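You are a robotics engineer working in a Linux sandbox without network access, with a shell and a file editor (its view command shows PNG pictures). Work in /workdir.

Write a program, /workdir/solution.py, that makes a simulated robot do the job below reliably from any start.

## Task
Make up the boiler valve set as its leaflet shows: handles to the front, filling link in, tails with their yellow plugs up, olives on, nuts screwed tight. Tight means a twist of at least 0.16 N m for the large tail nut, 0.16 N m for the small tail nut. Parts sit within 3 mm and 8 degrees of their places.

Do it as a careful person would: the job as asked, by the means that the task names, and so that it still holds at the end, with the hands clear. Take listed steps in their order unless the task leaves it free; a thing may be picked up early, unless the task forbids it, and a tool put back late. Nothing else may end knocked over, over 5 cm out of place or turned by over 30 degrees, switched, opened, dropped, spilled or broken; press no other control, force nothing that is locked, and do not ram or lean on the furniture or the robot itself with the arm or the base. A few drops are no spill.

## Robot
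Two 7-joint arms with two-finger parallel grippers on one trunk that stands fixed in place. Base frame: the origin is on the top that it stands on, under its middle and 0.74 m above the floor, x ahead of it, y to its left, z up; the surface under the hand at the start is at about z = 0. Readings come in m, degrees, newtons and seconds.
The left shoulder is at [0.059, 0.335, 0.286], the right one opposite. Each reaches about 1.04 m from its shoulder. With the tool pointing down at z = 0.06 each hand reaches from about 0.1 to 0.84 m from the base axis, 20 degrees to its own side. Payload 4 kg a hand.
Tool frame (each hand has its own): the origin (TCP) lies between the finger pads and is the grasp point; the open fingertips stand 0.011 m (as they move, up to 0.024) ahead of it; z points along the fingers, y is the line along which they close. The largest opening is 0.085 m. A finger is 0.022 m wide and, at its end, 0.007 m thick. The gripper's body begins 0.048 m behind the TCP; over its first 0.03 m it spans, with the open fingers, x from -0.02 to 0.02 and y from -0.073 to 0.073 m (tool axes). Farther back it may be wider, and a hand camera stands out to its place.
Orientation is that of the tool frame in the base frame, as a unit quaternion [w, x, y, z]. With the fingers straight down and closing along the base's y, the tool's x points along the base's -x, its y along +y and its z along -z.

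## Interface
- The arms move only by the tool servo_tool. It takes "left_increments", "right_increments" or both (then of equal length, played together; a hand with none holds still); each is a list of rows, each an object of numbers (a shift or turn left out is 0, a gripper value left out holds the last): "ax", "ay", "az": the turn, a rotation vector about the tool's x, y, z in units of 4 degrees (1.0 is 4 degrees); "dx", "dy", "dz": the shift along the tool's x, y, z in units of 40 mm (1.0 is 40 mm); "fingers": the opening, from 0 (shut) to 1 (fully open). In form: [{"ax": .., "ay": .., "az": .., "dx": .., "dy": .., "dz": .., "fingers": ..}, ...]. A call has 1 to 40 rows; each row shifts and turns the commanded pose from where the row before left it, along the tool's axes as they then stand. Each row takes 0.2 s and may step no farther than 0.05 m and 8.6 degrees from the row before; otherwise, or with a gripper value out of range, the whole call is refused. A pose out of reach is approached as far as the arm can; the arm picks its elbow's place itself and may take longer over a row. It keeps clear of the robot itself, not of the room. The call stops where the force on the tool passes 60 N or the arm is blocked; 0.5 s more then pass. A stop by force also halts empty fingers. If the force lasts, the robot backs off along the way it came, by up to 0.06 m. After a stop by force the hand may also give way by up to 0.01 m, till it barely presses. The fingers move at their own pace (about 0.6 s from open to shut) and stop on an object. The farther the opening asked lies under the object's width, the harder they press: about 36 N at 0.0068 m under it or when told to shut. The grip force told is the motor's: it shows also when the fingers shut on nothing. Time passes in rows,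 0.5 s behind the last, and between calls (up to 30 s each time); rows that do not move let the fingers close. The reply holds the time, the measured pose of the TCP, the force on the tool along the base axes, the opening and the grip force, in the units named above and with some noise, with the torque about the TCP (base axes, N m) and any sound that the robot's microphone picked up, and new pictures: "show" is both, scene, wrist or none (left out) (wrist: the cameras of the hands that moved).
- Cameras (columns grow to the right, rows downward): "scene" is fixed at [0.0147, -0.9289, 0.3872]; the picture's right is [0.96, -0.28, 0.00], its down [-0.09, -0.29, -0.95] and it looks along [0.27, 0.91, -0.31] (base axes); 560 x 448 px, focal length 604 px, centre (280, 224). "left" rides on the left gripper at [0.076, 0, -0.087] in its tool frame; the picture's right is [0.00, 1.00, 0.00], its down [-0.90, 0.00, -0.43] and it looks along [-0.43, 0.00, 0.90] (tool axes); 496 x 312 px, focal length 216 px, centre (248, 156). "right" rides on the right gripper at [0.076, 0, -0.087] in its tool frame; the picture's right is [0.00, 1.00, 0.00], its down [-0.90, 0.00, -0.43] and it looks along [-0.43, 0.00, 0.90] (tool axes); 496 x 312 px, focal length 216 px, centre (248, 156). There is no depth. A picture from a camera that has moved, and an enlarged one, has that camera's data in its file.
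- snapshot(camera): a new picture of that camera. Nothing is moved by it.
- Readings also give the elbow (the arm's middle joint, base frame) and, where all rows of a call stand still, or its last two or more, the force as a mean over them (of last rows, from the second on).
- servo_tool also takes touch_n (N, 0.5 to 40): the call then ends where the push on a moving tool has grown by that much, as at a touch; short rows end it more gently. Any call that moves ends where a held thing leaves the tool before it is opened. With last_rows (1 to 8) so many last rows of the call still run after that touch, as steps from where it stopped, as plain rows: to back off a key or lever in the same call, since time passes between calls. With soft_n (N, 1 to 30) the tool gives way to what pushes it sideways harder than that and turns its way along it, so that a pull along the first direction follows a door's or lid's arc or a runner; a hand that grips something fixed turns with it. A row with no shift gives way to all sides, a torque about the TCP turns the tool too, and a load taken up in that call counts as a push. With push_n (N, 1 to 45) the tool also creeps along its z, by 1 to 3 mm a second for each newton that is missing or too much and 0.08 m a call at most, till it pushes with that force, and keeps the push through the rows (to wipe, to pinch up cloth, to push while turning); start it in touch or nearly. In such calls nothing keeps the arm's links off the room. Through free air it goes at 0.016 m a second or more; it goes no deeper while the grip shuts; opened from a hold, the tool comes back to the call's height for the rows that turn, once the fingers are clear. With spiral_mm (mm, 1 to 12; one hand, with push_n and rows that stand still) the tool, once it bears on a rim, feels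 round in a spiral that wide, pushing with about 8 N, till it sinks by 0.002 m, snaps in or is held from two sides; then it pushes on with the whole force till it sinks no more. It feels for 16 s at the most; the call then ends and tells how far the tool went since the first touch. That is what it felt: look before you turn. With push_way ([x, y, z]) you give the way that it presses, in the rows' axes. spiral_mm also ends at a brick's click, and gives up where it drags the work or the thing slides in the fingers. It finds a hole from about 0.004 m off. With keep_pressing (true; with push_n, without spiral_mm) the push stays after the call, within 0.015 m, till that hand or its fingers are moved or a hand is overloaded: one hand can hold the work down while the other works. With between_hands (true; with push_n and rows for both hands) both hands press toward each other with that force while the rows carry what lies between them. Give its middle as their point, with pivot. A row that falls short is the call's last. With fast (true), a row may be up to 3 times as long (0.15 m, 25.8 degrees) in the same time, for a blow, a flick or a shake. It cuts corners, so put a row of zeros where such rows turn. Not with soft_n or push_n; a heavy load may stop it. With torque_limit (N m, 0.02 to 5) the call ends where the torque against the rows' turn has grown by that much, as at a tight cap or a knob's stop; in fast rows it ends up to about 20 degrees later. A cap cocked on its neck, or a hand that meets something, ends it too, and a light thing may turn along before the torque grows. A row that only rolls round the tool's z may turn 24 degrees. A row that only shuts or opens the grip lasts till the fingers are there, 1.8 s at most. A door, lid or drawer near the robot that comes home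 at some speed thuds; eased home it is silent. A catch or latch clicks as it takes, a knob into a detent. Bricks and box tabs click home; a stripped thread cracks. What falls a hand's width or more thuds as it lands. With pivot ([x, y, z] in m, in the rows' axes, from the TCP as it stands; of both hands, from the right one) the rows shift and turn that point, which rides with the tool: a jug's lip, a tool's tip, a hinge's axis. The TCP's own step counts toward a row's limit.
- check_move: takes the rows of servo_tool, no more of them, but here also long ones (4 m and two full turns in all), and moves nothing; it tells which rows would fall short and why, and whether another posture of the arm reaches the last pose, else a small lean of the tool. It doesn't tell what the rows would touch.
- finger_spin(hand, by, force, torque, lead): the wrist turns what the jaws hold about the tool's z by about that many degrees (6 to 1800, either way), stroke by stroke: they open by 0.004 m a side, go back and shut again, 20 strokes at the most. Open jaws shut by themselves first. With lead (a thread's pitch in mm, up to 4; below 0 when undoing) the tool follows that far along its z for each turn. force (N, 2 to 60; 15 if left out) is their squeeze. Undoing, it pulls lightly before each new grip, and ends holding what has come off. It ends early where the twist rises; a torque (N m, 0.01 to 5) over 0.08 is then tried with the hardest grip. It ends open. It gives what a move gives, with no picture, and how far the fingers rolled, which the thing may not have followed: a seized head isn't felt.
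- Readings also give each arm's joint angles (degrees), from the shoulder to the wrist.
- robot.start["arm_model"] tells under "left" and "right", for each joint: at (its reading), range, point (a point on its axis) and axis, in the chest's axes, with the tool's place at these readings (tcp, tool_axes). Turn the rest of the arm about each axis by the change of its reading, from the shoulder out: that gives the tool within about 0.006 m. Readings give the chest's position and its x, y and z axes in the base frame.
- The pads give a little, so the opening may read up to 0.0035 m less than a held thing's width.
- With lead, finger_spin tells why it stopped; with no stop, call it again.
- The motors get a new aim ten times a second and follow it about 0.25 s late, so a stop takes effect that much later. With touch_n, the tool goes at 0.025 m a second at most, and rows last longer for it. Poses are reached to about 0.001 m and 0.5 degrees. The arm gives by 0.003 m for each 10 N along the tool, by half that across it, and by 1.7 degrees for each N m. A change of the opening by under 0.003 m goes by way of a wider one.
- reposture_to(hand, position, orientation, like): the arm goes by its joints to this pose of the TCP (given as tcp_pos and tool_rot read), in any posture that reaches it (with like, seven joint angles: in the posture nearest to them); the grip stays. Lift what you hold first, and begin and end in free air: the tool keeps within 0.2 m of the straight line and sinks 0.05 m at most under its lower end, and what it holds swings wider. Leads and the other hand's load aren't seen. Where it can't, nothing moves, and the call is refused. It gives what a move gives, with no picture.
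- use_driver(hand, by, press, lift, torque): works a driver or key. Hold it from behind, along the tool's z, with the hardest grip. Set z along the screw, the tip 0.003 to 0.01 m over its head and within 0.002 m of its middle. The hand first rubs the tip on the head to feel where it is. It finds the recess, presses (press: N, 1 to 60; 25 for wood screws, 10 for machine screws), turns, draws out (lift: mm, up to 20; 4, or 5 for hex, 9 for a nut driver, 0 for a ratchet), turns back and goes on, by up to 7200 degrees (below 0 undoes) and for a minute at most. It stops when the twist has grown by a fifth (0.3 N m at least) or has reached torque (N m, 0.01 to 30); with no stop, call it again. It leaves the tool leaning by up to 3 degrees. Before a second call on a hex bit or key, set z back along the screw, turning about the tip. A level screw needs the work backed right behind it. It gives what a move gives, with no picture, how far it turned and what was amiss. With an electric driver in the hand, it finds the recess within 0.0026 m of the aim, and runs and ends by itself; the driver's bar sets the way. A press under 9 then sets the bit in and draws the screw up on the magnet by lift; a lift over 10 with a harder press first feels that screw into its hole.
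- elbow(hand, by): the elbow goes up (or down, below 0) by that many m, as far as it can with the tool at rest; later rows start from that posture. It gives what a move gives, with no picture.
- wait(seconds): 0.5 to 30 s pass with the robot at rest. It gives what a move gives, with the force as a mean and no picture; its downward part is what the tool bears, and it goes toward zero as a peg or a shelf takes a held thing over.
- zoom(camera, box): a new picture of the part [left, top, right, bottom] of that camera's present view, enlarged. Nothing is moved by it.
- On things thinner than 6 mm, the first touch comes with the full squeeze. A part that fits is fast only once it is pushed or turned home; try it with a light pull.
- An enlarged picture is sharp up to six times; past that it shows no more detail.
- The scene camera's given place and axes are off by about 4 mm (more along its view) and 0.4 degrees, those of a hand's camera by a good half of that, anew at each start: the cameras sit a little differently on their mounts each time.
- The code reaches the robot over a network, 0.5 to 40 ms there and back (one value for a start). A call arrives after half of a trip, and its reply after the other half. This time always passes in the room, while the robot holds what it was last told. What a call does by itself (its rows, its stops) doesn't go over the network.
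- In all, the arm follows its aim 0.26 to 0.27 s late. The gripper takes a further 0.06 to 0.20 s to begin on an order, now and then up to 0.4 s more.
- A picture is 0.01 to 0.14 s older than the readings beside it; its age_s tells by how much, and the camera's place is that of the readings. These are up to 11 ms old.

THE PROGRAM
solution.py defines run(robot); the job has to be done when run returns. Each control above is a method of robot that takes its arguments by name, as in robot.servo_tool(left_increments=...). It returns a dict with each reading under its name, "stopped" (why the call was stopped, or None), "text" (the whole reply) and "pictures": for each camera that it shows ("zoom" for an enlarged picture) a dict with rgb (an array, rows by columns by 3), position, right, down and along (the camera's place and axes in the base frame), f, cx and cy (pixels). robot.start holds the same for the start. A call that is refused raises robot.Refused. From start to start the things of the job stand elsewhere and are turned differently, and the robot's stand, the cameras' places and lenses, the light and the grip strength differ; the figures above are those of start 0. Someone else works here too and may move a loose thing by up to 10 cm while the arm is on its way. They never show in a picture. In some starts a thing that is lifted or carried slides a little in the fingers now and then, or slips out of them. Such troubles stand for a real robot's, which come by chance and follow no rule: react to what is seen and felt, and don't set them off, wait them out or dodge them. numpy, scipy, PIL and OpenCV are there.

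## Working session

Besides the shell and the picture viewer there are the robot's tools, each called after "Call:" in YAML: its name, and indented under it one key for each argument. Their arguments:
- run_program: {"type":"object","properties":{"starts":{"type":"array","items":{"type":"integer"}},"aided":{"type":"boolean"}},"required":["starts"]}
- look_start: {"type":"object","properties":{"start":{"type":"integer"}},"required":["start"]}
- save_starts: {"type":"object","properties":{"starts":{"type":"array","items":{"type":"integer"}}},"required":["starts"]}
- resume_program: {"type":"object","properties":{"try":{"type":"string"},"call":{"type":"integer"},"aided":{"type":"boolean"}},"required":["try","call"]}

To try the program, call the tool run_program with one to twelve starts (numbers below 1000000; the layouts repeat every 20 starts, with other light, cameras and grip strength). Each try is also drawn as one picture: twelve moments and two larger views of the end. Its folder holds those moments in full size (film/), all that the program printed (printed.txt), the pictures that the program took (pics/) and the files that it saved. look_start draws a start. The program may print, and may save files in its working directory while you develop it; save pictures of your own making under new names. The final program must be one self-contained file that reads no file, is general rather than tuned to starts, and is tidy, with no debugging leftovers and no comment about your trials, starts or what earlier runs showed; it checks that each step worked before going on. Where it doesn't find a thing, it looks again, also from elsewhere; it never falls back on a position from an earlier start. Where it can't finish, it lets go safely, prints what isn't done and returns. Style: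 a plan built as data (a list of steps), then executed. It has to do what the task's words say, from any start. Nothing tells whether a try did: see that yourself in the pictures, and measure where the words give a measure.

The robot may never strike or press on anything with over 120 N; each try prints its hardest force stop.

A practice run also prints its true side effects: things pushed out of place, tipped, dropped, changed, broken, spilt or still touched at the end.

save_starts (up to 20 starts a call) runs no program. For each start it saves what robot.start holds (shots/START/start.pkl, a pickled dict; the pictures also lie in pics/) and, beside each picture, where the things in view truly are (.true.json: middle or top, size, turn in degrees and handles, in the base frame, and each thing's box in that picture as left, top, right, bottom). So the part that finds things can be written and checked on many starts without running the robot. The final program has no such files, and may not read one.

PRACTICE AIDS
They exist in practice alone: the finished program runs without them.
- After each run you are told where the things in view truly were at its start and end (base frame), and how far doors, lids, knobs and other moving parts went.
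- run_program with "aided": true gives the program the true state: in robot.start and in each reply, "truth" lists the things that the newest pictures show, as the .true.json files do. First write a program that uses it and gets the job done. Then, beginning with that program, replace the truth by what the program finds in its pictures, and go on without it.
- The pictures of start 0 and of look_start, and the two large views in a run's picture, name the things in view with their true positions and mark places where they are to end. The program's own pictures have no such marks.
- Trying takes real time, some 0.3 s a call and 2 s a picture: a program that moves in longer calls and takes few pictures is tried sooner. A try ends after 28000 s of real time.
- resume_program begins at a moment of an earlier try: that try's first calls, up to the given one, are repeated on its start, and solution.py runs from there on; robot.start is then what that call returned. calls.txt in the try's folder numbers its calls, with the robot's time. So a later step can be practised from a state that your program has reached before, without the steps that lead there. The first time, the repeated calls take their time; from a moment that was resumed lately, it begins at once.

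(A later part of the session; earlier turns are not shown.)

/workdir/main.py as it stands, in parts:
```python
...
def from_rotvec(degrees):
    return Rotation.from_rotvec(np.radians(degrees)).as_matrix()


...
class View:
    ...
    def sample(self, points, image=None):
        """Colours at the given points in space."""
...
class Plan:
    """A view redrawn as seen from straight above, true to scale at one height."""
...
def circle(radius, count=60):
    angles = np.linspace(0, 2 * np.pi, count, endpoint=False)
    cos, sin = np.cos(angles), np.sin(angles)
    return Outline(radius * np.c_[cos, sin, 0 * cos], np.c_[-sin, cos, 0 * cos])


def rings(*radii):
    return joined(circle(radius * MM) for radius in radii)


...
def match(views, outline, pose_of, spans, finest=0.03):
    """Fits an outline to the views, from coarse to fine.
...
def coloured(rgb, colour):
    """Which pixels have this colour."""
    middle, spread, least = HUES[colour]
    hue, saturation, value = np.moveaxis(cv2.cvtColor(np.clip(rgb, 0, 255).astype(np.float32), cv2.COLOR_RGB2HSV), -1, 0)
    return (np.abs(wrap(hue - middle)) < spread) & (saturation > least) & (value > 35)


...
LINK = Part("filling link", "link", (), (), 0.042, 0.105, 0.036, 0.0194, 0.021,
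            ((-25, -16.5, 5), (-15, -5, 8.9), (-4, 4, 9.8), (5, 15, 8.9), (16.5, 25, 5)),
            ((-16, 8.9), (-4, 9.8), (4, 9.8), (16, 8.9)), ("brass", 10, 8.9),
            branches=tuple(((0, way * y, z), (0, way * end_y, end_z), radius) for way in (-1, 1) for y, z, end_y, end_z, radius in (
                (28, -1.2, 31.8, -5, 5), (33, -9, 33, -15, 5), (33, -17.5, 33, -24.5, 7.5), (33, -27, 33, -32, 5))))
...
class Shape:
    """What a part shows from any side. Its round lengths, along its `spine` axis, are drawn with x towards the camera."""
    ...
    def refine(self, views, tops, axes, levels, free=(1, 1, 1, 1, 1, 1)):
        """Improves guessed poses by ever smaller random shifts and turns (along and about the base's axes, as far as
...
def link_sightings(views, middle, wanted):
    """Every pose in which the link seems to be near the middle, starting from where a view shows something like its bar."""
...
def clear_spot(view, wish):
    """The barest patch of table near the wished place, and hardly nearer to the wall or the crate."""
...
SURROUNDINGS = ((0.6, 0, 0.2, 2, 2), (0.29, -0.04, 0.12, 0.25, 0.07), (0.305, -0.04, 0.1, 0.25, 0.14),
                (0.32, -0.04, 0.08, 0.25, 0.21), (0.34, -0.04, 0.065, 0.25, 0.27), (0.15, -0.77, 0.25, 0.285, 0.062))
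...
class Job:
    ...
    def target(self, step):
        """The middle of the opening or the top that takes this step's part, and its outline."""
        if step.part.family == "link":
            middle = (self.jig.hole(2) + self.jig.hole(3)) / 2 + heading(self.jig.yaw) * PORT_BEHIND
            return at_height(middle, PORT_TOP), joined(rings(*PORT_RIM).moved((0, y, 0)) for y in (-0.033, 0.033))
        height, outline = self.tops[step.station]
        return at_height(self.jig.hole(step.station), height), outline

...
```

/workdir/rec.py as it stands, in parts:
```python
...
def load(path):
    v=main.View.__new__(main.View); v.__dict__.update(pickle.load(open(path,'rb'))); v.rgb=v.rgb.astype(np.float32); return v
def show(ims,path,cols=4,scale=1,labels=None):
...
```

View /workdir/tmp/a.png

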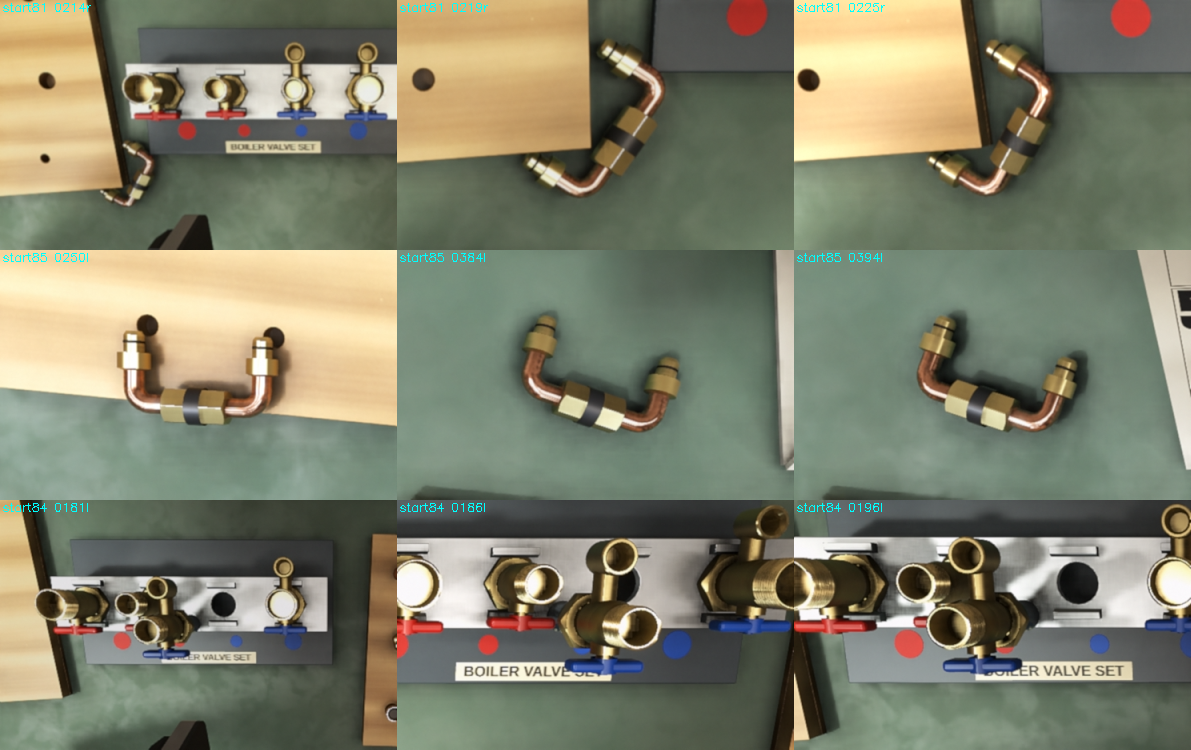

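```bash
cd /workdir && cat exp.py | head -60; cat parts/20_view.py | sed -n 1,125p; grep -n "def could_rest" -A16 parts/50_parts.py; grep -n "def upright_heights" -A6 parts/50_parts.py
```

```text
import sys; sys.path.insert(0,'/workdir')
from main import *
from rec import *
import json
np.set_printoptions(precision=2,suppress=True,linewidth=170)
def swing(a,p,y0,y1,pitch=0):
    n=max(1,int(np.ceil(abs(y1-y0)/90))); p0=a.aim[0]; poses=[]; s=a.aim
    for i in range(1,n+1):
        poses+=a.line(p0+(p-p0)*i/n,down(y0+(y1-y0)*i/n,pitch*i/n),start=s); s=poses[-1]
    a.play(poses,rest=1)
def setup(robot):
    robot=Rec(robot); sh={'reply':robot.start}; L=Arm(robot,'left',sh); R=Arm(robot,'right',sh)
    m,jig=pickle.load(open('/workdir/cal0.pkl','rb')); L.mount=m['l']; R.mount=m['r']
    return robot,L,R,jig
def over(a,p,R,z=0.2,**k):
    a.move(at_height(a.aim[0],max(z,a.aim[0][2]))); a.move(at_height(p,z),R,**k)
def say(a,tag,ref=None):
    p,R=a.pose(); print(tag,(p-(0 if ref is None else ref))*1000,'F',a.reading('force'),'T',a.reading('ft_torque'),'w',a.width*1000,a.shared['reply']['stopped'] or '')
def side(robot,P,half,name):
    p=robot.start['pictures'].get('scene') or pickle.load(open('/workdir/shots/0/start.pkl','rb'))['pictures']['scene']
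    d=P-p['position']; u=p['cx']+p['f']*(d@p['right'])/(d@p['along']); v=p['cy']+p['f']*(d@p['down'])/(d@p['along'])
    r=robot.zoom(camera='scene',box=[int(u-half),int(v-half*0.8),int(u+half),int(v+half*0.8)]); Image.fromarray(r['pictures']['zoom']['rgb']).save(name+'.png')
def draw(v,o,place,axes=np.eye(3),scale=2,im=None,col=(0,255,0)):
    im=cv2.resize(np.clip(v.rgb,0,255).astype(np.uint8),None,fx=scale,fy=scale,interpolation=cv2.INTER_CUBIC) if im is None else im
    for u in v.project(place+o.points@axes.T)*scale: cv2.circle(im,(int(u[0]),int(u[1])),1,col,-1)
    return im
def profile(v,c,lo=0.003,hi=0.019):
    E=edge_field(v.rgb,1.0); rs=np.arange(lo,hi,0.00005); s=np.array([agreement(v,E,c+circle(r).points,circle(r).ways).mean() for r in rs])
    return ' '.join('%.2f:%.2f'%(rs[i]*1000,s[i]) for i in range(1,len(s)-1) if s[i]>s[i-1] and s[i]>=s[i+1] and s[i]>0.3)
def lean_for(a,p,yaw,least=0.268):
    for pitch in range(0,-50,-2):
        if np.linalg.norm(p-down(yaw,pitch)[:,2]*(WRIST_BACK+0.02)-a.shoulder)>least: return pitch
def tru(robot,*names):
    for t in robot.truth:
        if any(n in t['name'] for n in names): print('   ',t['name'],t['centre'],t['yaw'],t['tilt'],t['foot_top_z'])


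# ---------------------------------------------------------------- pictures

CAMERA_PLACE = np.array([0.0757, 0.0, -0.0873])
CAMERA_AXES = turn((0, 1, 0), -25.5) @ np.array([[0.0, -1.0, 0.0], [1.0, 0.0, 0.0], [0.0, 0.0, 1.0]])


class View:
    """A hand camera's picture with its pose; `mount` corrects the camera's seat (shift and turn)."""

    def __init__(self, picture, tcp, width, mount):
        told = np.stack([picture["right"], picture["down"], picture["along"]], axis=1)
        self.tool = Rotation.from_matrix(told).as_matrix() @ CAMERA_AXES.T
        self.tcp, self.width = np.array(tcp), width
        self.rgb = np.asarray(picture["rgb"], np.float32)
        self.f, self.centre = picture["f"], np.array([picture["cx"], picture["cy"]])
        self.seat(mount)

    def seat(self, mount):
        self.eye = self.tcp + self.tool @ (CAMERA_PLACE + mount[:3])
        self.axes = self.tool @ from_rotvec(mount[3:]) @ CAMERA_AXES

    def project(self, points):
        local = (np.asarray(points) - self.eye) @ self.axes
        return self.centre + self.f * local[..., :2] / np.maximum(local[..., 2:], 1e-4)

    def rays(self, pixels):
        flat = (np.asarray(pixels, float) - self.centre) / self.f
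        return np.concatenate([flat, np.ones(flat.shape[:-1] + (1,))], axis=-1) @ self.axes.T

    def on_level(self, pixels, z):
        rays = self.rays(pixels)
        return self.eye + rays * (z - self.eye[2]) / rays[..., 2:]

    def inside(self, pixels, margin=1.0):
        rows, columns = self.rgb.shape[:2]
        return np.all((pixels > margin) & (pixels < np.array([columns, rows]) - margin), axis=-1)

    def crop(self, point, radius, grain):
        """The part of the picture around the point, shrunk till a pixel spans `grain` there."""
        span = np.linalg.norm(point - self.eye) / self.f
        scale, middle = min(1.0, span / grain), self.project(point)
        size = np.array(self.rgb.shape[1::-1])
        left, top = np.clip(middle - 1.3 * radius / span, 0, size - 16).astype(int)
        right, bottom = np.clip(middle + 1.3 * radius / span, (left + 16, top + 16), size).astype(int)
        part = copy(self)
        part.rgb = cv2.resize(self.rgb[top:bottom, left:right], None, fx=scale, fy=scale, interpolation=cv2.INTER_AREA)
        part.f, part.centre = self.f * scale, (self.centre - (left, top)) * scale
        return part

    def sample(self, points, image=None):
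        """Colours at the given points in space."""
        pixels = (self.project(points) - 0.5).astype(np.float32)
        grid = pixels.reshape(-1, pixels.shape[-2], 2)
        image = self.rgb if image is None else image
        values = cv2.remap(image, grid[..., 0], grid[..., 1], cv2.INTER_CUBIC, borderMode=cv2.BORDER_REPLICATE)
        return values.reshape(pixels.shape[:-1] + image.shape[2:])


class Plan:
    """A view redrawn as seen from straight above, true to scale at one height."""

    def __init__(self, view, middle, half, step):
        xs, ys = (np.arange(-h, h + step / 2, step) for h in np.broadcast_to(half, 2))
        self.step = step
        self.points = np.asarray(middle) + np.stack(np.meshgrid(xs, ys, [0.0], indexing="ij"), axis=-1)[:, :, 0]
        self.rgb = np.clip(view.sample(self.points), 0, 255)
        self.seen = view.inside(view.project(self.points))
        self.edges = edge_field(self.rgb, 1.0) * self.seen[..., None]

    def follows(self, outline, yaw=0.0):
        """For each place, how well the outline would follow edges if it stood there."""
        points, ways = (rows @ turn(UP, yaw).T for rows in (outline.points / self.step, outline.ways))
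        reach = int(np.abs(points[:, :2]).max()) + 3
        along, across = (np.exp(-(np.arange(-reach, reach + 1) - points[:, [k]]) ** 2) for k in (0, 1))
        twice = 2 * np.arctan2(ways[:, [1]], -ways[:, [0]])
        kernels = ((along * wave(twice)).T @ across / (np.pi * len(points)) for wave in (np.cos, np.sin))
        return sum(cv2.filter2D(self.edges[..., k], -1, kernel.astype(np.float32), borderType=cv2.BORDER_CONSTANT)
                   for k, kernel in enumerate(kernels))

    def peaks(self, score, least, spacing):
        """Local bests of a score map, best first, as (place, score)."""
        best = (score == maximum_filter(score, 2 * int(spacing / self.step) + 1)) & (score > least)
        return sorted(zip(self.points[best], score[best].tolist()), key=lambda found: -found[1])


def edge_field(rgb, blur):
    """Edge direction (as twice its angle), with a strength that levels off so that glints do not rule."""
    smooth = cv2.GaussianBlur(np.sqrt(np.maximum(rgb, 0) + 8), (0, 0), blur)
    du, dv = (cv2.Scharr(smooth, cv2.CV_32F, *order) * blur / 32 for order in ((1, 0), (0, 1)))
    strength = (du * du + dv * dv).sum(-1)
    twice = np.stack([(du * du - dv * dv).sum(-1), 2 * (du * dv).sum(-1)], axis=-1)
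    return (twice / (np.sqrt(strength + 0.01) * (np.sqrt(strength) + 0.5))[..., None]).astype(np.float32)


class Outline:
    """Points on a part's edges with the edges' directions, in the part's own frame."""

    def __init__(self, points, ways):
        self.points, self.ways = np.asarray(points, float), np.asarray(ways, float)

    def only(self, keep):
        return Outline(self.points[keep], self.ways[keep])

    def moved(self, shift, axes=np.eye(3)):
        return Outline(np.asarray(shift) + self.points @ axes.T, self.ways @ axes.T)


def joined(outlines):
    outlines = list(outlines)
    return Outline(np.vstack([each.points for each in outlines]), np.vstack([each.ways for each in outlines]))


def circle(radius, count=60):
    angles = np.linspace(0, 2 * np.pi, count, endpoint=False)
    cos, sin = np.cos(angles), np.sin(angles)
    return Outline(radius * np.c_[cos, sin, 0 * cos], np.c_[-sin, cos, 0 * cos])


def rings(*radii):
    return joined(circle(radius * MM) for radius in radii)


def stroke(start, end, count=12):
167:def could_rest(part, views, top, axes):
168-    """Whether the colours suit an olive or a nut in this pose: the boards are wood, and their bare pegs are dark."""
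169-    ring = circle(1.0, 36).points[None]
170-    floor = top[2] - part.length * max(axes[2, 2], 0) - part.width / 2 * np.hypot(*axes[:2, 2])
171-    around = np.vstack([view.sample(at_height(top, min(floor, SUPPORTS[-1])) + ring * (part.width / 2 + 0.008)) for view in views])
172-    wood = coloured(around, "wood").mean()
173-    if floor < SUPPORTS[-1] - 0.004:
174-        return wood < 0.7
175-    wall = np.vstack([view.sample(top + (ring * np.mean(part.rim) * MM - UP * part.length / 2) @ axes.T) for view in views])
176-    return wood > 0.25 and np.percentile(wall[..., 0] - wall[..., 2], 80) > 0.35 * np.median(around.mean(-1))
177-
178-
179-def recognise(view, part, place, yaw, reach):
180-    """Place and yaw of the part if it stands upright within reach of this place, else None."""
181-    if part.family == "link":
182-        place, yaw, score = match_level([view], link_outline(), place, reach, yaw, 10)
183-        return (place, yaw) if score > 0.36 else None
78:def upright_heights(part):
79-    """Where the part's top is when it stands in its place on the board, on the table, the jig's foot or the board."""
80-    return [part.waiting, *(support + part.length for support in SUPPORTS)]
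81-
82-
83-def hexagon(across_flats):
84-    """With corners along x."""
```

```bash
cd /workdir && cat devrun.py; sed -n 1,80p parts/50_parts.py
```

```text
"""dev wrapper: records views, logs truth"""
from exp import *
import main, time, traceback
def part_name(p): return {'valve':lambda:f"{p.name.split()[0]} {p.colour}-handled valve",'tail':lambda:p.name.split()[0]+' plugged copper tail','olive':lambda:p.name.split()[0]+' tail olive','nut':lambda:p.name.split()[0]+' tail nut','link':lambda:'filling link'}[p.family]()
def instrument(robot):
    robot=Rec(robot); out=open('dbg.txt','w'); cnt=[0]
    def P(*a): print(*a,file=out); out.flush()
    robot.P=P
    def nearest(p,at):
        c=[t for t in robot.truth or [] if t['name']==part_name(p)]
        return min(c,key=lambda t:np.linalg.norm(np.array(t['centre'])-at)) if c else None
    def wrapv(name):
        f=getattr(main.Arm,name)
        def g(self,*a,**k):
            v=f(self,*a,**k); cnt[0]+=1; v.truth=robot.truth; v.mount=self.mount; keep(v,f'{robot.n:04d}{self.side[0]}'); return v
        setattr(main.Arm,name,g)
    wrapv('picture'); wrapv('close_up')
    def debug(self,tag,arm,part,hold,extra=None):
        s=f'#{robot.n} t{arm.shared["reply"]["time_s"]:.0f} {part.name} {tag} w{arm.width*1000:.1f} F{arm.reading("force")} {"" if extra is None else extra}'
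        if tag in('gripped','hover') and robot.truth is not None:
            arm.close_up(arm.tcp+arm.axes@np.array([0,0,0.025]),0.05)
        if hold is not None and tag in('gripped','hover','target','sag'):
            top=arm.tcp+arm.axes@hold.place; t=nearest(part,top)
            if t:
                c=np.r_[t['centre'][:2],t['foot_top_z'][1]-0.010*(part.family=='link')]
                if part.family=='valve': c=c+heading(t['yaw']+90)*(0.0045 if 'red' in t['name'] else -0.008)
                s+=f" err{np.round((c-top)*1000,1)} yaw{t['yaw']} tilt{t['tilt']}"
        P(s)
    main.Job.debug=debug
    return robot
def run(robot):
    robot=instrument(robot); t0=time.time()
    try: main.run(robot)
    except Exception as e:
        print('EXC',robot.n,repr(e)[:300]); robot.P(traceback.format_exc())
    print('calls',robot.n,'real %.0f'%(time.time()-t0),'cpu %.0f'%time.process_time())


# ---------------------------------------------------------------- the parts

@dataclass(frozen=True)
class Part:
    """Heights and lengths count from the middle of the part's top (of the link: the middle of its body).

    waiting, fitted: the top's height on the board and in the set. width, cover: where the fingers hold it and how
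    far down. grips: the same (as cover, width) for a long part that has fallen. The rest is how it looks, in mm:
    radii of its rims, round lengths (from, to, radius) and steps (depth, radius) along it, a coloured band (depth,
    radius), and round lengths that branch off (one end, the other end, radius).
    """
    name: str
    family: str
    rim: tuple
    rough: tuple
    waiting: float
    fitted: float
    length: float
    width: float
    cover: float
    profile: tuple = ()
    steps: tuple = ()
    band: tuple = ()
    colour: str = ""
    handle: tuple = ()
    foot_rim: tuple = ()
    grips: tuple = ()
    branches: tuple = ()

    @property
    def tall(self):
        return self.family in ("valve", "tail")


def valve(size, colour):
    rim, width, handle, band, (thread, body, flange, clip, sleeve) = {
        "large": ((12.0, 12.95), 0.026, (-0.0237, 0.0203, -0.0265), "blue", (13.2, 13.2, 17.5, 13.5, 11.0)),
        "small": ((8.5, 9.5), 0.0232, (-0.0223, 0.019, -0.0287), "green", (10.3, 11.4, 15.5, 11.3, 9.0))}[size]
    profile = (0, 14, thread), (18, 42, body), (58, 65, clip), (66, 87, sleeve)
    steps = (46.5, flange), (53.3, flange), (65, clip), (87, sleeve)
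    grips = (0.022, width), (0.061, 2 * flange * MM), (0.088, 2 * sleeve * MM)
    return Part(f"{size} {colour} valve", "valve", rim, rim, 0.092, 0.1033, 0.087, width, 0.041,
                profile, steps, (band, 62, clip), colour, handle, grips=grips)


def tail(size):
    rim, rough, width = {"large": ((7.95, 9.2), (9.2, 11.0), 0.0218), "small": ((4.45, 5.7), (5.7, 7.5), 0.0148)}[size]
    return Part(f"{size} tail", "tail", rim, rough, 0.097, 0.181, 0.092, width, 0.036,
                ((4, 92, rough[1]),), ((4, rough[1]), (92, rough[1])), ("yellow", 1.5, rim[1] + 1),
                grips=tuple((depth, width) for depth in (0.036, 0.057, 0.078)))


def olive(size):
    rim, rough, width = {"large": ((11.2, 11.95), (8.8, 12.2), 0.0245), "small": ((7.7, 8.45), (5.4, 8.7), 0.0176)}[size]
    return Part(f"{size} olive", "olive", rim, rough, 0.032, 0.1103, 0.007, width, 0.008,
                ((0, 7, rough[1]),), ((7, rim[1]),), ("brass", 3.5, rough[1]))


def nut(size):
    rim, foot_rim, width = {"large": ((11.55, 14.35), (13.3, 15.65), 0.032), "small": ((8.1, 10.4), (10.1, 11.55), 0.0237)}[size]
    return Part(f"{size} nut", "nut", rim, rim, 0.0355, 0.1205, 0.0185, width, 0.016,
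                ((-0.5, 3.5, rim[1] + 0.4),), band=("brass", 9, foot_rim[1]), foot_rim=foot_rim)


LINK = Part("filling link", "link", (), (), 0.042, 0.105, 0.036, 0.0194, 0.021,
            ((-25, -16.5, 5), (-15, -5, 8.9), (-4, 4, 9.8), (5, 15, 8.9), (16.5, 25, 5)),
            ((-16, 8.9), (-4, 9.8), (4, 9.8), (16, 8.9)), ("brass", 10, 8.9),
            branches=tuple(((0, way * y, z), (0, way * end_y, end_z), radius) for way in (-1, 1) for y, z, end_y, end_z, radius in (
                (28, -1.2, 31.8, -5, 5), (33, -9, 33, -15, 5), (33, -17.5, 33, -24.5, 7.5), (33, -27, 33, -32, 5))))
COLLARS_DEPTH, COLLARS_WIDTH = 0.021, 0.081
PORT_RIM, PORT_TOP, PORT_BEHIND = (7.05, 8.4), 0.080, 0.0334
NUT_SHOULDER = 0.0035
SUPPORTS = (0.0, 0.008, 0.017)


def upright_heights(part):
    """Where the part's top is when it stands in its place on the board, on the table, the jig's foot or the board."""
    return [part.waiting, *(support + part.length for support in SUPPORTS)]
```

```bash
cd /workdir && cat > t27.py <<'E'
from exp import *
import glob,re
def views(run,a,b): return [load(f) for f in sorted(glob.glob(f'runs/{run}/v/*.pkl')) if a<int(f[-9:-5])<=b]
# all link examinations in 033/034: score & shown
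for run in sorted(glob.glob('runs/034_*')):
    run=run[5:]; L=open(f'runs/{run}/dbg.txt').read().splitlines(); last=None
    for l in L:
        m=re.match(r'#(\d+) t\d+ filling link (strays|examined)',l)
        if not m: continue
        n=int(m[1])
        if m[2]=='strays': last=n; first=True; continue
        if first and (run[-2:],n) in (('85',250),('85',312),('85',345),('85',394),('85',451),('81',225)):
            vs=views(run,last,n)[-3:]; wide=views(run,0,last)[-3:]
            t=[t for t in vs[0].truth if t['name']=='filling link'][0]
            seen=link_sightings(wide,np.array(t['centre']),lambda p:True)[0]
            shape=Shape(LINK); shifts,turns=np.random.default_rng(0).normal(size=(2,3000,3))*np.linspace(0,1,3000)[:,None]
            axes=from_rotvec(turns*8)@seen.axes; tops=seen.top+(seen.axes-axes)@shape.middle+shifts*0.006
            e=shape.refine(vs,tops,axes,[(1.5,20),(1,6),(0.6,2),(0.4,1)])
            marks=rings(2,5).points
            print(run,n,e.top*1000,round(e.tilt),round(e.score,2),[round(float(coloured(v.sample(e.top+marks[None]@e.axes.T),'brass').mean()),2) for v in vs])
        first=False
E
OMP_NUM_THREADS=1 python3 t27.py; grep -n "def coloured" -A16 parts/*.py; python3 - <<'E'
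import glob,re
for f in sorted(glob.glob('/workdir/runs/034_*/dbg.txt')):
    for l in open(f):
        if 'target' in l and 'valve' in l: print(f[-17:-8],l[:20],re.search(r'\(array\(\[[^]]*\]',l)[0]); break
E
```

```text
034_start81 225 [230.43  87.47  11.86] 86 0.53 [0.27, 0.09, 0.4]
034_start85 250 [221.64 335.69  26.96] 87 0.58 [0.04, 0.18, 0.0]
034_start85 312 [221.71 335.88  26.86] 87 0.59 [0.01, 0.16, 0.0]
034_start85 345 [221.64 335.66  26.71] 87 0.57 [0.34, 0.17, 0.0]
034_start85 394 [547.89 332.22  10.26] 85 0.48 [0.2, 0.0, 0.47]
034_start85 451 [548.21 332.22  10.46] 87 0.46 [0.1, 0.0, 0.22]
parts/20_view.py:187:def coloured(rgb, colour):
parts/20_view.py-188-    """Which pixels have this colour."""
parts/20_view.py-189-    middle, spread, least = HUES[colour]
parts/20_view.py-190-    hue, saturation, value = np.moveaxis(cv2.cvtColor(np.clip(rgb, 0, 255).astype(np.float32), cv2.COLOR_RGB2HSV), -1, 0)
parts/20_view.py-191-    return (np.abs(wrap(hue - middle)) < spread) & (saturation > least) & (value > 35)
4_start76 #56 t104 large red v (array([335.73,  29.66,  50.  ]
4_start77 #49 t95 large red va (array([285.6 ,  78.85,  50.  ]
4_start78 #53 t98 large red va (array([335.59, 179.63,  50.  ]
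4_start79 #49 t95 large red va (array([285.51,  79.1 ,  50.  ]
4_start80 #49 t95 large red va (array([285.6 ,  78.82,  50.  ]
4_start81 #54 t104 large red v (array([335.34,  29.24,  50.  ]
4_start82 #55 t102 large red v (array([285.64, 129.  ,  50.  ]
4_start83 #57 t105 large red v (array([335.68,  29.01,  50.  ]
4_start84 #54 t104 large red v (array([335.63, 129.21,  50.  ]
4_start85 #55 t98 large red va (array([335.63,  78.76,  50.  ]
4_start86 #51 t99 large red va (array([335.6 , -21.33,  50.  ]
4_start87 #54 t99 large red va (array([335.4 , 129.09,  50.  ]
```

```bash
cd /workdir && cat > t28.py <<'E'
from exp import *
import glob,re
ims=[];names=[]
for f in sorted(glob.glob('runs/03[34]_*/dbg.txt')):
    run=f.split('/')[1]; L=open(f).read(); m=re.search(r'large red valve target.*?array\(\[ *([-\d.]+), *([-\d.]+)',L) or re.search(r'large blue valve target.*?array\(\[ *([-\d.]+), *([-\d.]+)',L)
    first=re.search(r'#\d+ t\d+ (\w+ \w+) valve target.*?array\(\[ *([-\d.]+), *([-\d.]+)',L)
    off={'large red':99,'small red':33,'small blue':-33,'large blue':-99}[first[1]]
    org=np.array([float(first[2]),float(first[3])-off,0])/1000; done=set()
    for m in re.finditer(r'#(\d+) t\d+ (.*?) rescue',L):
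        n=int(m[1]); c=[g for g in sorted(glob.glob(f'runs/{run}/v/*.pkl')) if n-3<=int(g[-9:-5])<=n]
        if not c or c[-1][-5] in done: continue
        v=load(c[-1]); 
        if v.f>260: continue
        side=c[-1][-5]; done.add(side); way=1 if side=='l' else -1
        if side=='l': continue
        wish=org+(0.22,0.37*way-0.01,0); s=clear_spot(v,wish)
        P=Plan(v,wish,(0.2,0.22),0.0015); im=np.ascontiguousarray(P.rgb.astype(np.uint8)[::-1,::-1])
        px=lambda p:(int(im.shape[1]/2-(p[1]-wish[1])/0.0015),int(im.shape[0]/2-(p[0]-wish[0])/0.0015))
        cv2.circle(im,px(s),4,(255,0,0),-1); cv2.circle(im,px(wish),3,(0,255,255),-1)
        for x,y,a,b,h in SURROUNDINGS[1:2]+SURROUNDINGS[-1:]: cv2.rectangle(im,px(org+(x-a,y-b,0)),px(org+(x+a,y+b,0)),(255,0,255),1)
        ims.append(im); names.append(run[-2:]+' '+str(np.round((s-wish)[:2]*1000)))
show(ims[:12],'tmp/a.png',4,1,names); print(len(ims))
E
OMP_NUM_THREADS=1 python3 t28.py
```

```text
18
```

View /workdir/tmp/a.png

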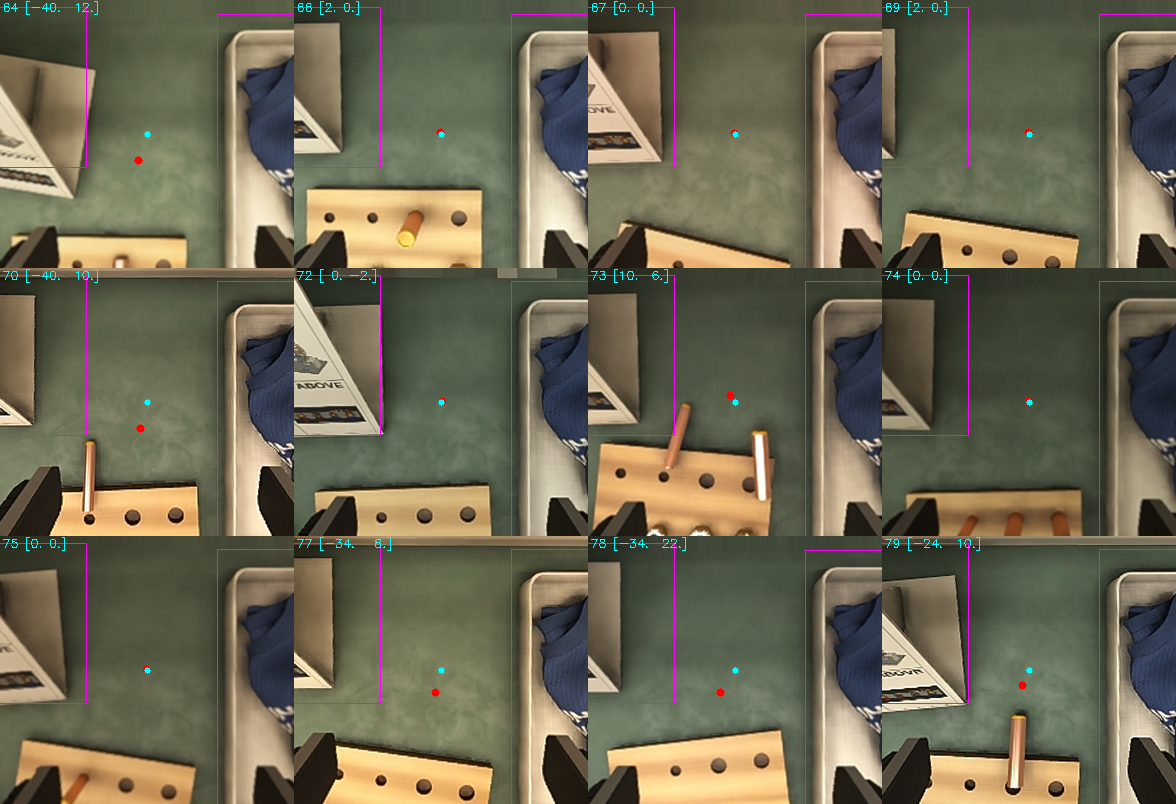

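```bash
cd /workdir && sed -n 160,191p parts/20_view.py; sed -n 95,200p parts/50_parts.py; cat ed.py
```

```text
        scores = np.mean([agreement(view, edges, points, ways).mean(-1) for view, edges in zip(views, fields)], axis=0)
        order = np.argsort(-scores)
        if step < finest:
            return trials[order[0]], float(scores[order[0]])
        best = trials[order[:1]]
        for trial in trials[order[:300]]:
            if len(best) < (5 if step > 0.2 else 1) and np.abs(best - trial).max(1).min() > 2.5 * step:
                best = np.r_[best, [trial]]
        step, offsets = step / 2, [np.arange(-2, 3)] * len(spans)


def match_level(views, outline, place, reach, yaw=0.0, swing=0.0):
    """Place and yaw of an upright part of known height, searched within `reach` and `swing`, and how sure that is."""
    scale = np.degrees(MM / np.abs(outline.points[:, :2]).max())

    def pose_of(rows):
        yaws = yaw + scale * rows[:, 2:].sum(1, keepdims=True)
        return place + np.c_[rows[:, :2], np.zeros(len(rows))] * MM, from_rotvec(yaws * UP)

    best, score = match(views, outline, pose_of, [reach / MM] * 2 + [swing / scale] * (swing > 0))
    return place + np.r_[best[:2], 0] * MM, yaw + scale * best[2:].sum(), score


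HUES = {"red": (0, 12, 0.28), "blue": (222, 20, 0.3), "green": (150, 25, 0.5), "yellow": (43, 16, 0.62),
        "brass": (38, 32, 0.22), "wood": (33, 17, 0.25)}


def coloured(rgb, colour):
    """Which pixels have this colour."""
    middle, spread, least = HUES[colour]
    hue, saturation, value = np.moveaxis(cv2.cvtColor(np.clip(rgb, 0, 255).astype(np.float32), cv2.COLOR_RGB2HSV), -1, 0)
    return (np.abs(wrap(hue - middle)) < spread) & (saturation > least) & (value > 35)
    for way in (heading(90), heading(-90)):
        pieces += [stroke(corner + 5 * MM * way, corner + 15 * MM * way, 8) for corner in corners[::3 if flat else 1]]
        pieces += [stroke(a + 16 * MM * way, b + 16 * MM * way, 5) for a, b in zip(corners, corners[1:])]
        pieces += [stroke((x, 0, 0) + 18 * MM * way, (x, 0, 0) + 30 * MM * way) for x in (-5 * MM, 5 * MM)]
        pieces.append(band.only(band.points[:, 2] > MM).moved(4 * MM * way))
        if not flat:
            pieces.append(collar.only(np.abs(collar.points[:, 0]) > 5.5 * MM).moved(33 * MM * way - 17 * MM * UP))
    return joined(pieces)


def outline_of(part):
    return link_outline() if part.family == "link" else rings(*part.rim)


@dataclass
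class Sighting:
    """A part's top and axes, however it lies, and how well the pictures bear that out."""
    top: np.ndarray
    axes: np.ndarray
    score: float

    @property
    def yaw(self):
        return bearing(self.axes[:, 0])

    @property
    def tilt(self):
        return float(np.degrees(np.arccos(np.clip(self.axes[2, 2], -1, 1))))


def traces(outline, yaws, views, middle, half):
    """Where this level outline shows at the middle's height, likeliest first; of several views, two must agree."""
    plans = [Plan(view, middle, half, 0.8 * MM) for view in views]
    scores = np.array([np.sort([plan.follows(outline, yaw) for plan in plans], axis=0)[-2:][0] for yaw in yaws])
    for place, score in plans[0].peaks(scores.max(0), 0.2, 0.008):
        row, column = np.round((place - plans[0].points[0, 0])[:2] / plans[0].step).astype(int)
        yield Sighting(place, turn(UP, yaws[scores[:, row, column].argmax()]), score)


def candidates(part, views, middle, half):
    """Where the part may be standing with its top at the middle's height, likeliest first."""
    outline, yaws = (link_outline(flat=True), range(-90, 90, 6)) if part.family == "link" else (rings(*part.rough), [0])
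    return [found for found in islice(traces(outline, yaws, views, middle, half), 8)
            if not part.colour or any(handle_yaw(view, found.top, part) is not None for view in views)]


def handle_yaw(view, top, part):
    """The bearing from an upright valve's handle to its axis, or None where no handle of its colour shows."""
    out, half, below = part.handle
    bar = joined(stroke((x, 2 * MM - half, below), (x, half - 2 * MM, below), 18) for x in out + np.array([-2, 0, 2]) * MM)
    yaws = np.arange(-180, 180, 2)
    points = top + bar.points @ np.swapaxes(from_rotvec(yaws[:, None] * UP), 1, 2)
    share = gaussian_filter1d(coloured(view.sample(points), part.colour).mean(1), 1.5, mode="wrap")
    return float(yaws[share.argmax()]) if share.max() > 0.3 else None


def exact_handle_yaw(view, top, part, yaw):
    out, half, below = part.handle
    sides = joined(stroke((x, 6 * MM * way, 0), (x, 17 * MM * way, 0)) for x in (-4 * MM, 4 * MM) for way in (-1, 1))
    ends = joined(stroke((-2 * MM, y, 0), (2 * MM, y, 0), 5) for y in (-half, half))
    return match_level([view], joined([sides, ends]), top + below * UP + out * heading(yaw), 3 * MM, yaw, 10)[1]


def hex_yaw(view, top, across_flats):
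    """The bearing of a corner of the hexagon under this top, or None if the thing is round."""
    outline, edges, yaws = hexagon(across_flats), edge_field(view.rgb, 1.5), np.arange(0, 60, 0.5)
    axes = np.swapaxes(from_rotvec(yaws[:, None] * UP), 1, 2)
    scores = agreement(view, edges, top - NUT_SHOULDER * UP + outline.points @ axes, outline.ways @ axes).mean(1)
    scores = gaussian_filter1d(scores, 3, mode="wrap")
    return float(yaws[scores.argmax()]) if scores.max() > 0.3 and np.ptp(scores) > 0.2 else None


def could_rest(part, views, top, axes):
    """Whether the colours suit an olive or a nut in this pose: the boards are wood, and their bare pegs are dark."""
    ring = circle(1.0, 36).points[None]
    floor = top[2] - part.length * max(axes[2, 2], 0) - part.width / 2 * np.hypot(*axes[:2, 2])
    around = np.vstack([view.sample(at_height(top, min(floor, SUPPORTS[-1])) + ring * (part.width / 2 + 0.008)) for view in views])
    wood = coloured(around, "wood").mean()
    if floor < SUPPORTS[-1] - 0.004:
        return wood < 0.7
    wall = np.vstack([view.sample(top + (ring * np.mean(part.rim) * MM - UP * part.length / 2) @ axes.T) for view in views])
    return wood > 0.25 and np.percentile(wall[..., 0] - wall[..., 2], 80) > 0.35 * np.median(around.mean(-1))


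def recognise(view, part, place, yaw, reach):
    """Place and yaw of the part if it stands upright within reach of this place, else None."""
    if part.family == "link":
        place, yaw, score = match_level([view], link_outline(), place, reach, yaw, 10)
        return (place, yaw) if score > 0.36 else None
    place, _, score = match_level([view], outline_of(part), place, reach)
    if score < 0.45:
        return None
    if part.family == "valve":
        yaw = handle_yaw(view, place, part)
        yaw = None if yaw is None else exact_handle_yaw(view, place, part, yaw)
    elif part.family == "tail":
        yaw = yaw if coloured(view.sample(place + rings(1, 2, 3).points[None]), "yellow").mean() > 0.5 else None
    elif part.family == "nut":
        upside_down = match_level([view], rings(*part.foot_rim), place, 3 * MM)[2] > score
        yaw = None if upside_down else hex_yaw(view, place, part.width)
    elif part.family == "olive":
        others = (nut(size) for size in ("large", "small"))
        if not could_rest(part, [view], place, np.eye(3)) or any(
                recognise(view, other, view.on_level(view.project(place), other.waiting), 0, 0.005) for other in others):
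            yaw = None
    return None if yaw is None else (place, yaw)
def edit(p,*pairs):
    s=open('/workdir/parts/'+p).read()
    for a,b in pairs:
        assert s.count(a)==1,(s.count(a),a); s=s.replace(a,b)
    open('/workdir/parts/'+p,'w').write(s)
def between(p,a,b,new):
    s=open('/workdir/parts/'+p).read(); i=s.index(a); j=s.index(b,i) if b else len(s)
    open('/workdir/parts/'+p,'w').write(s[:i]+new+s[j:])
```

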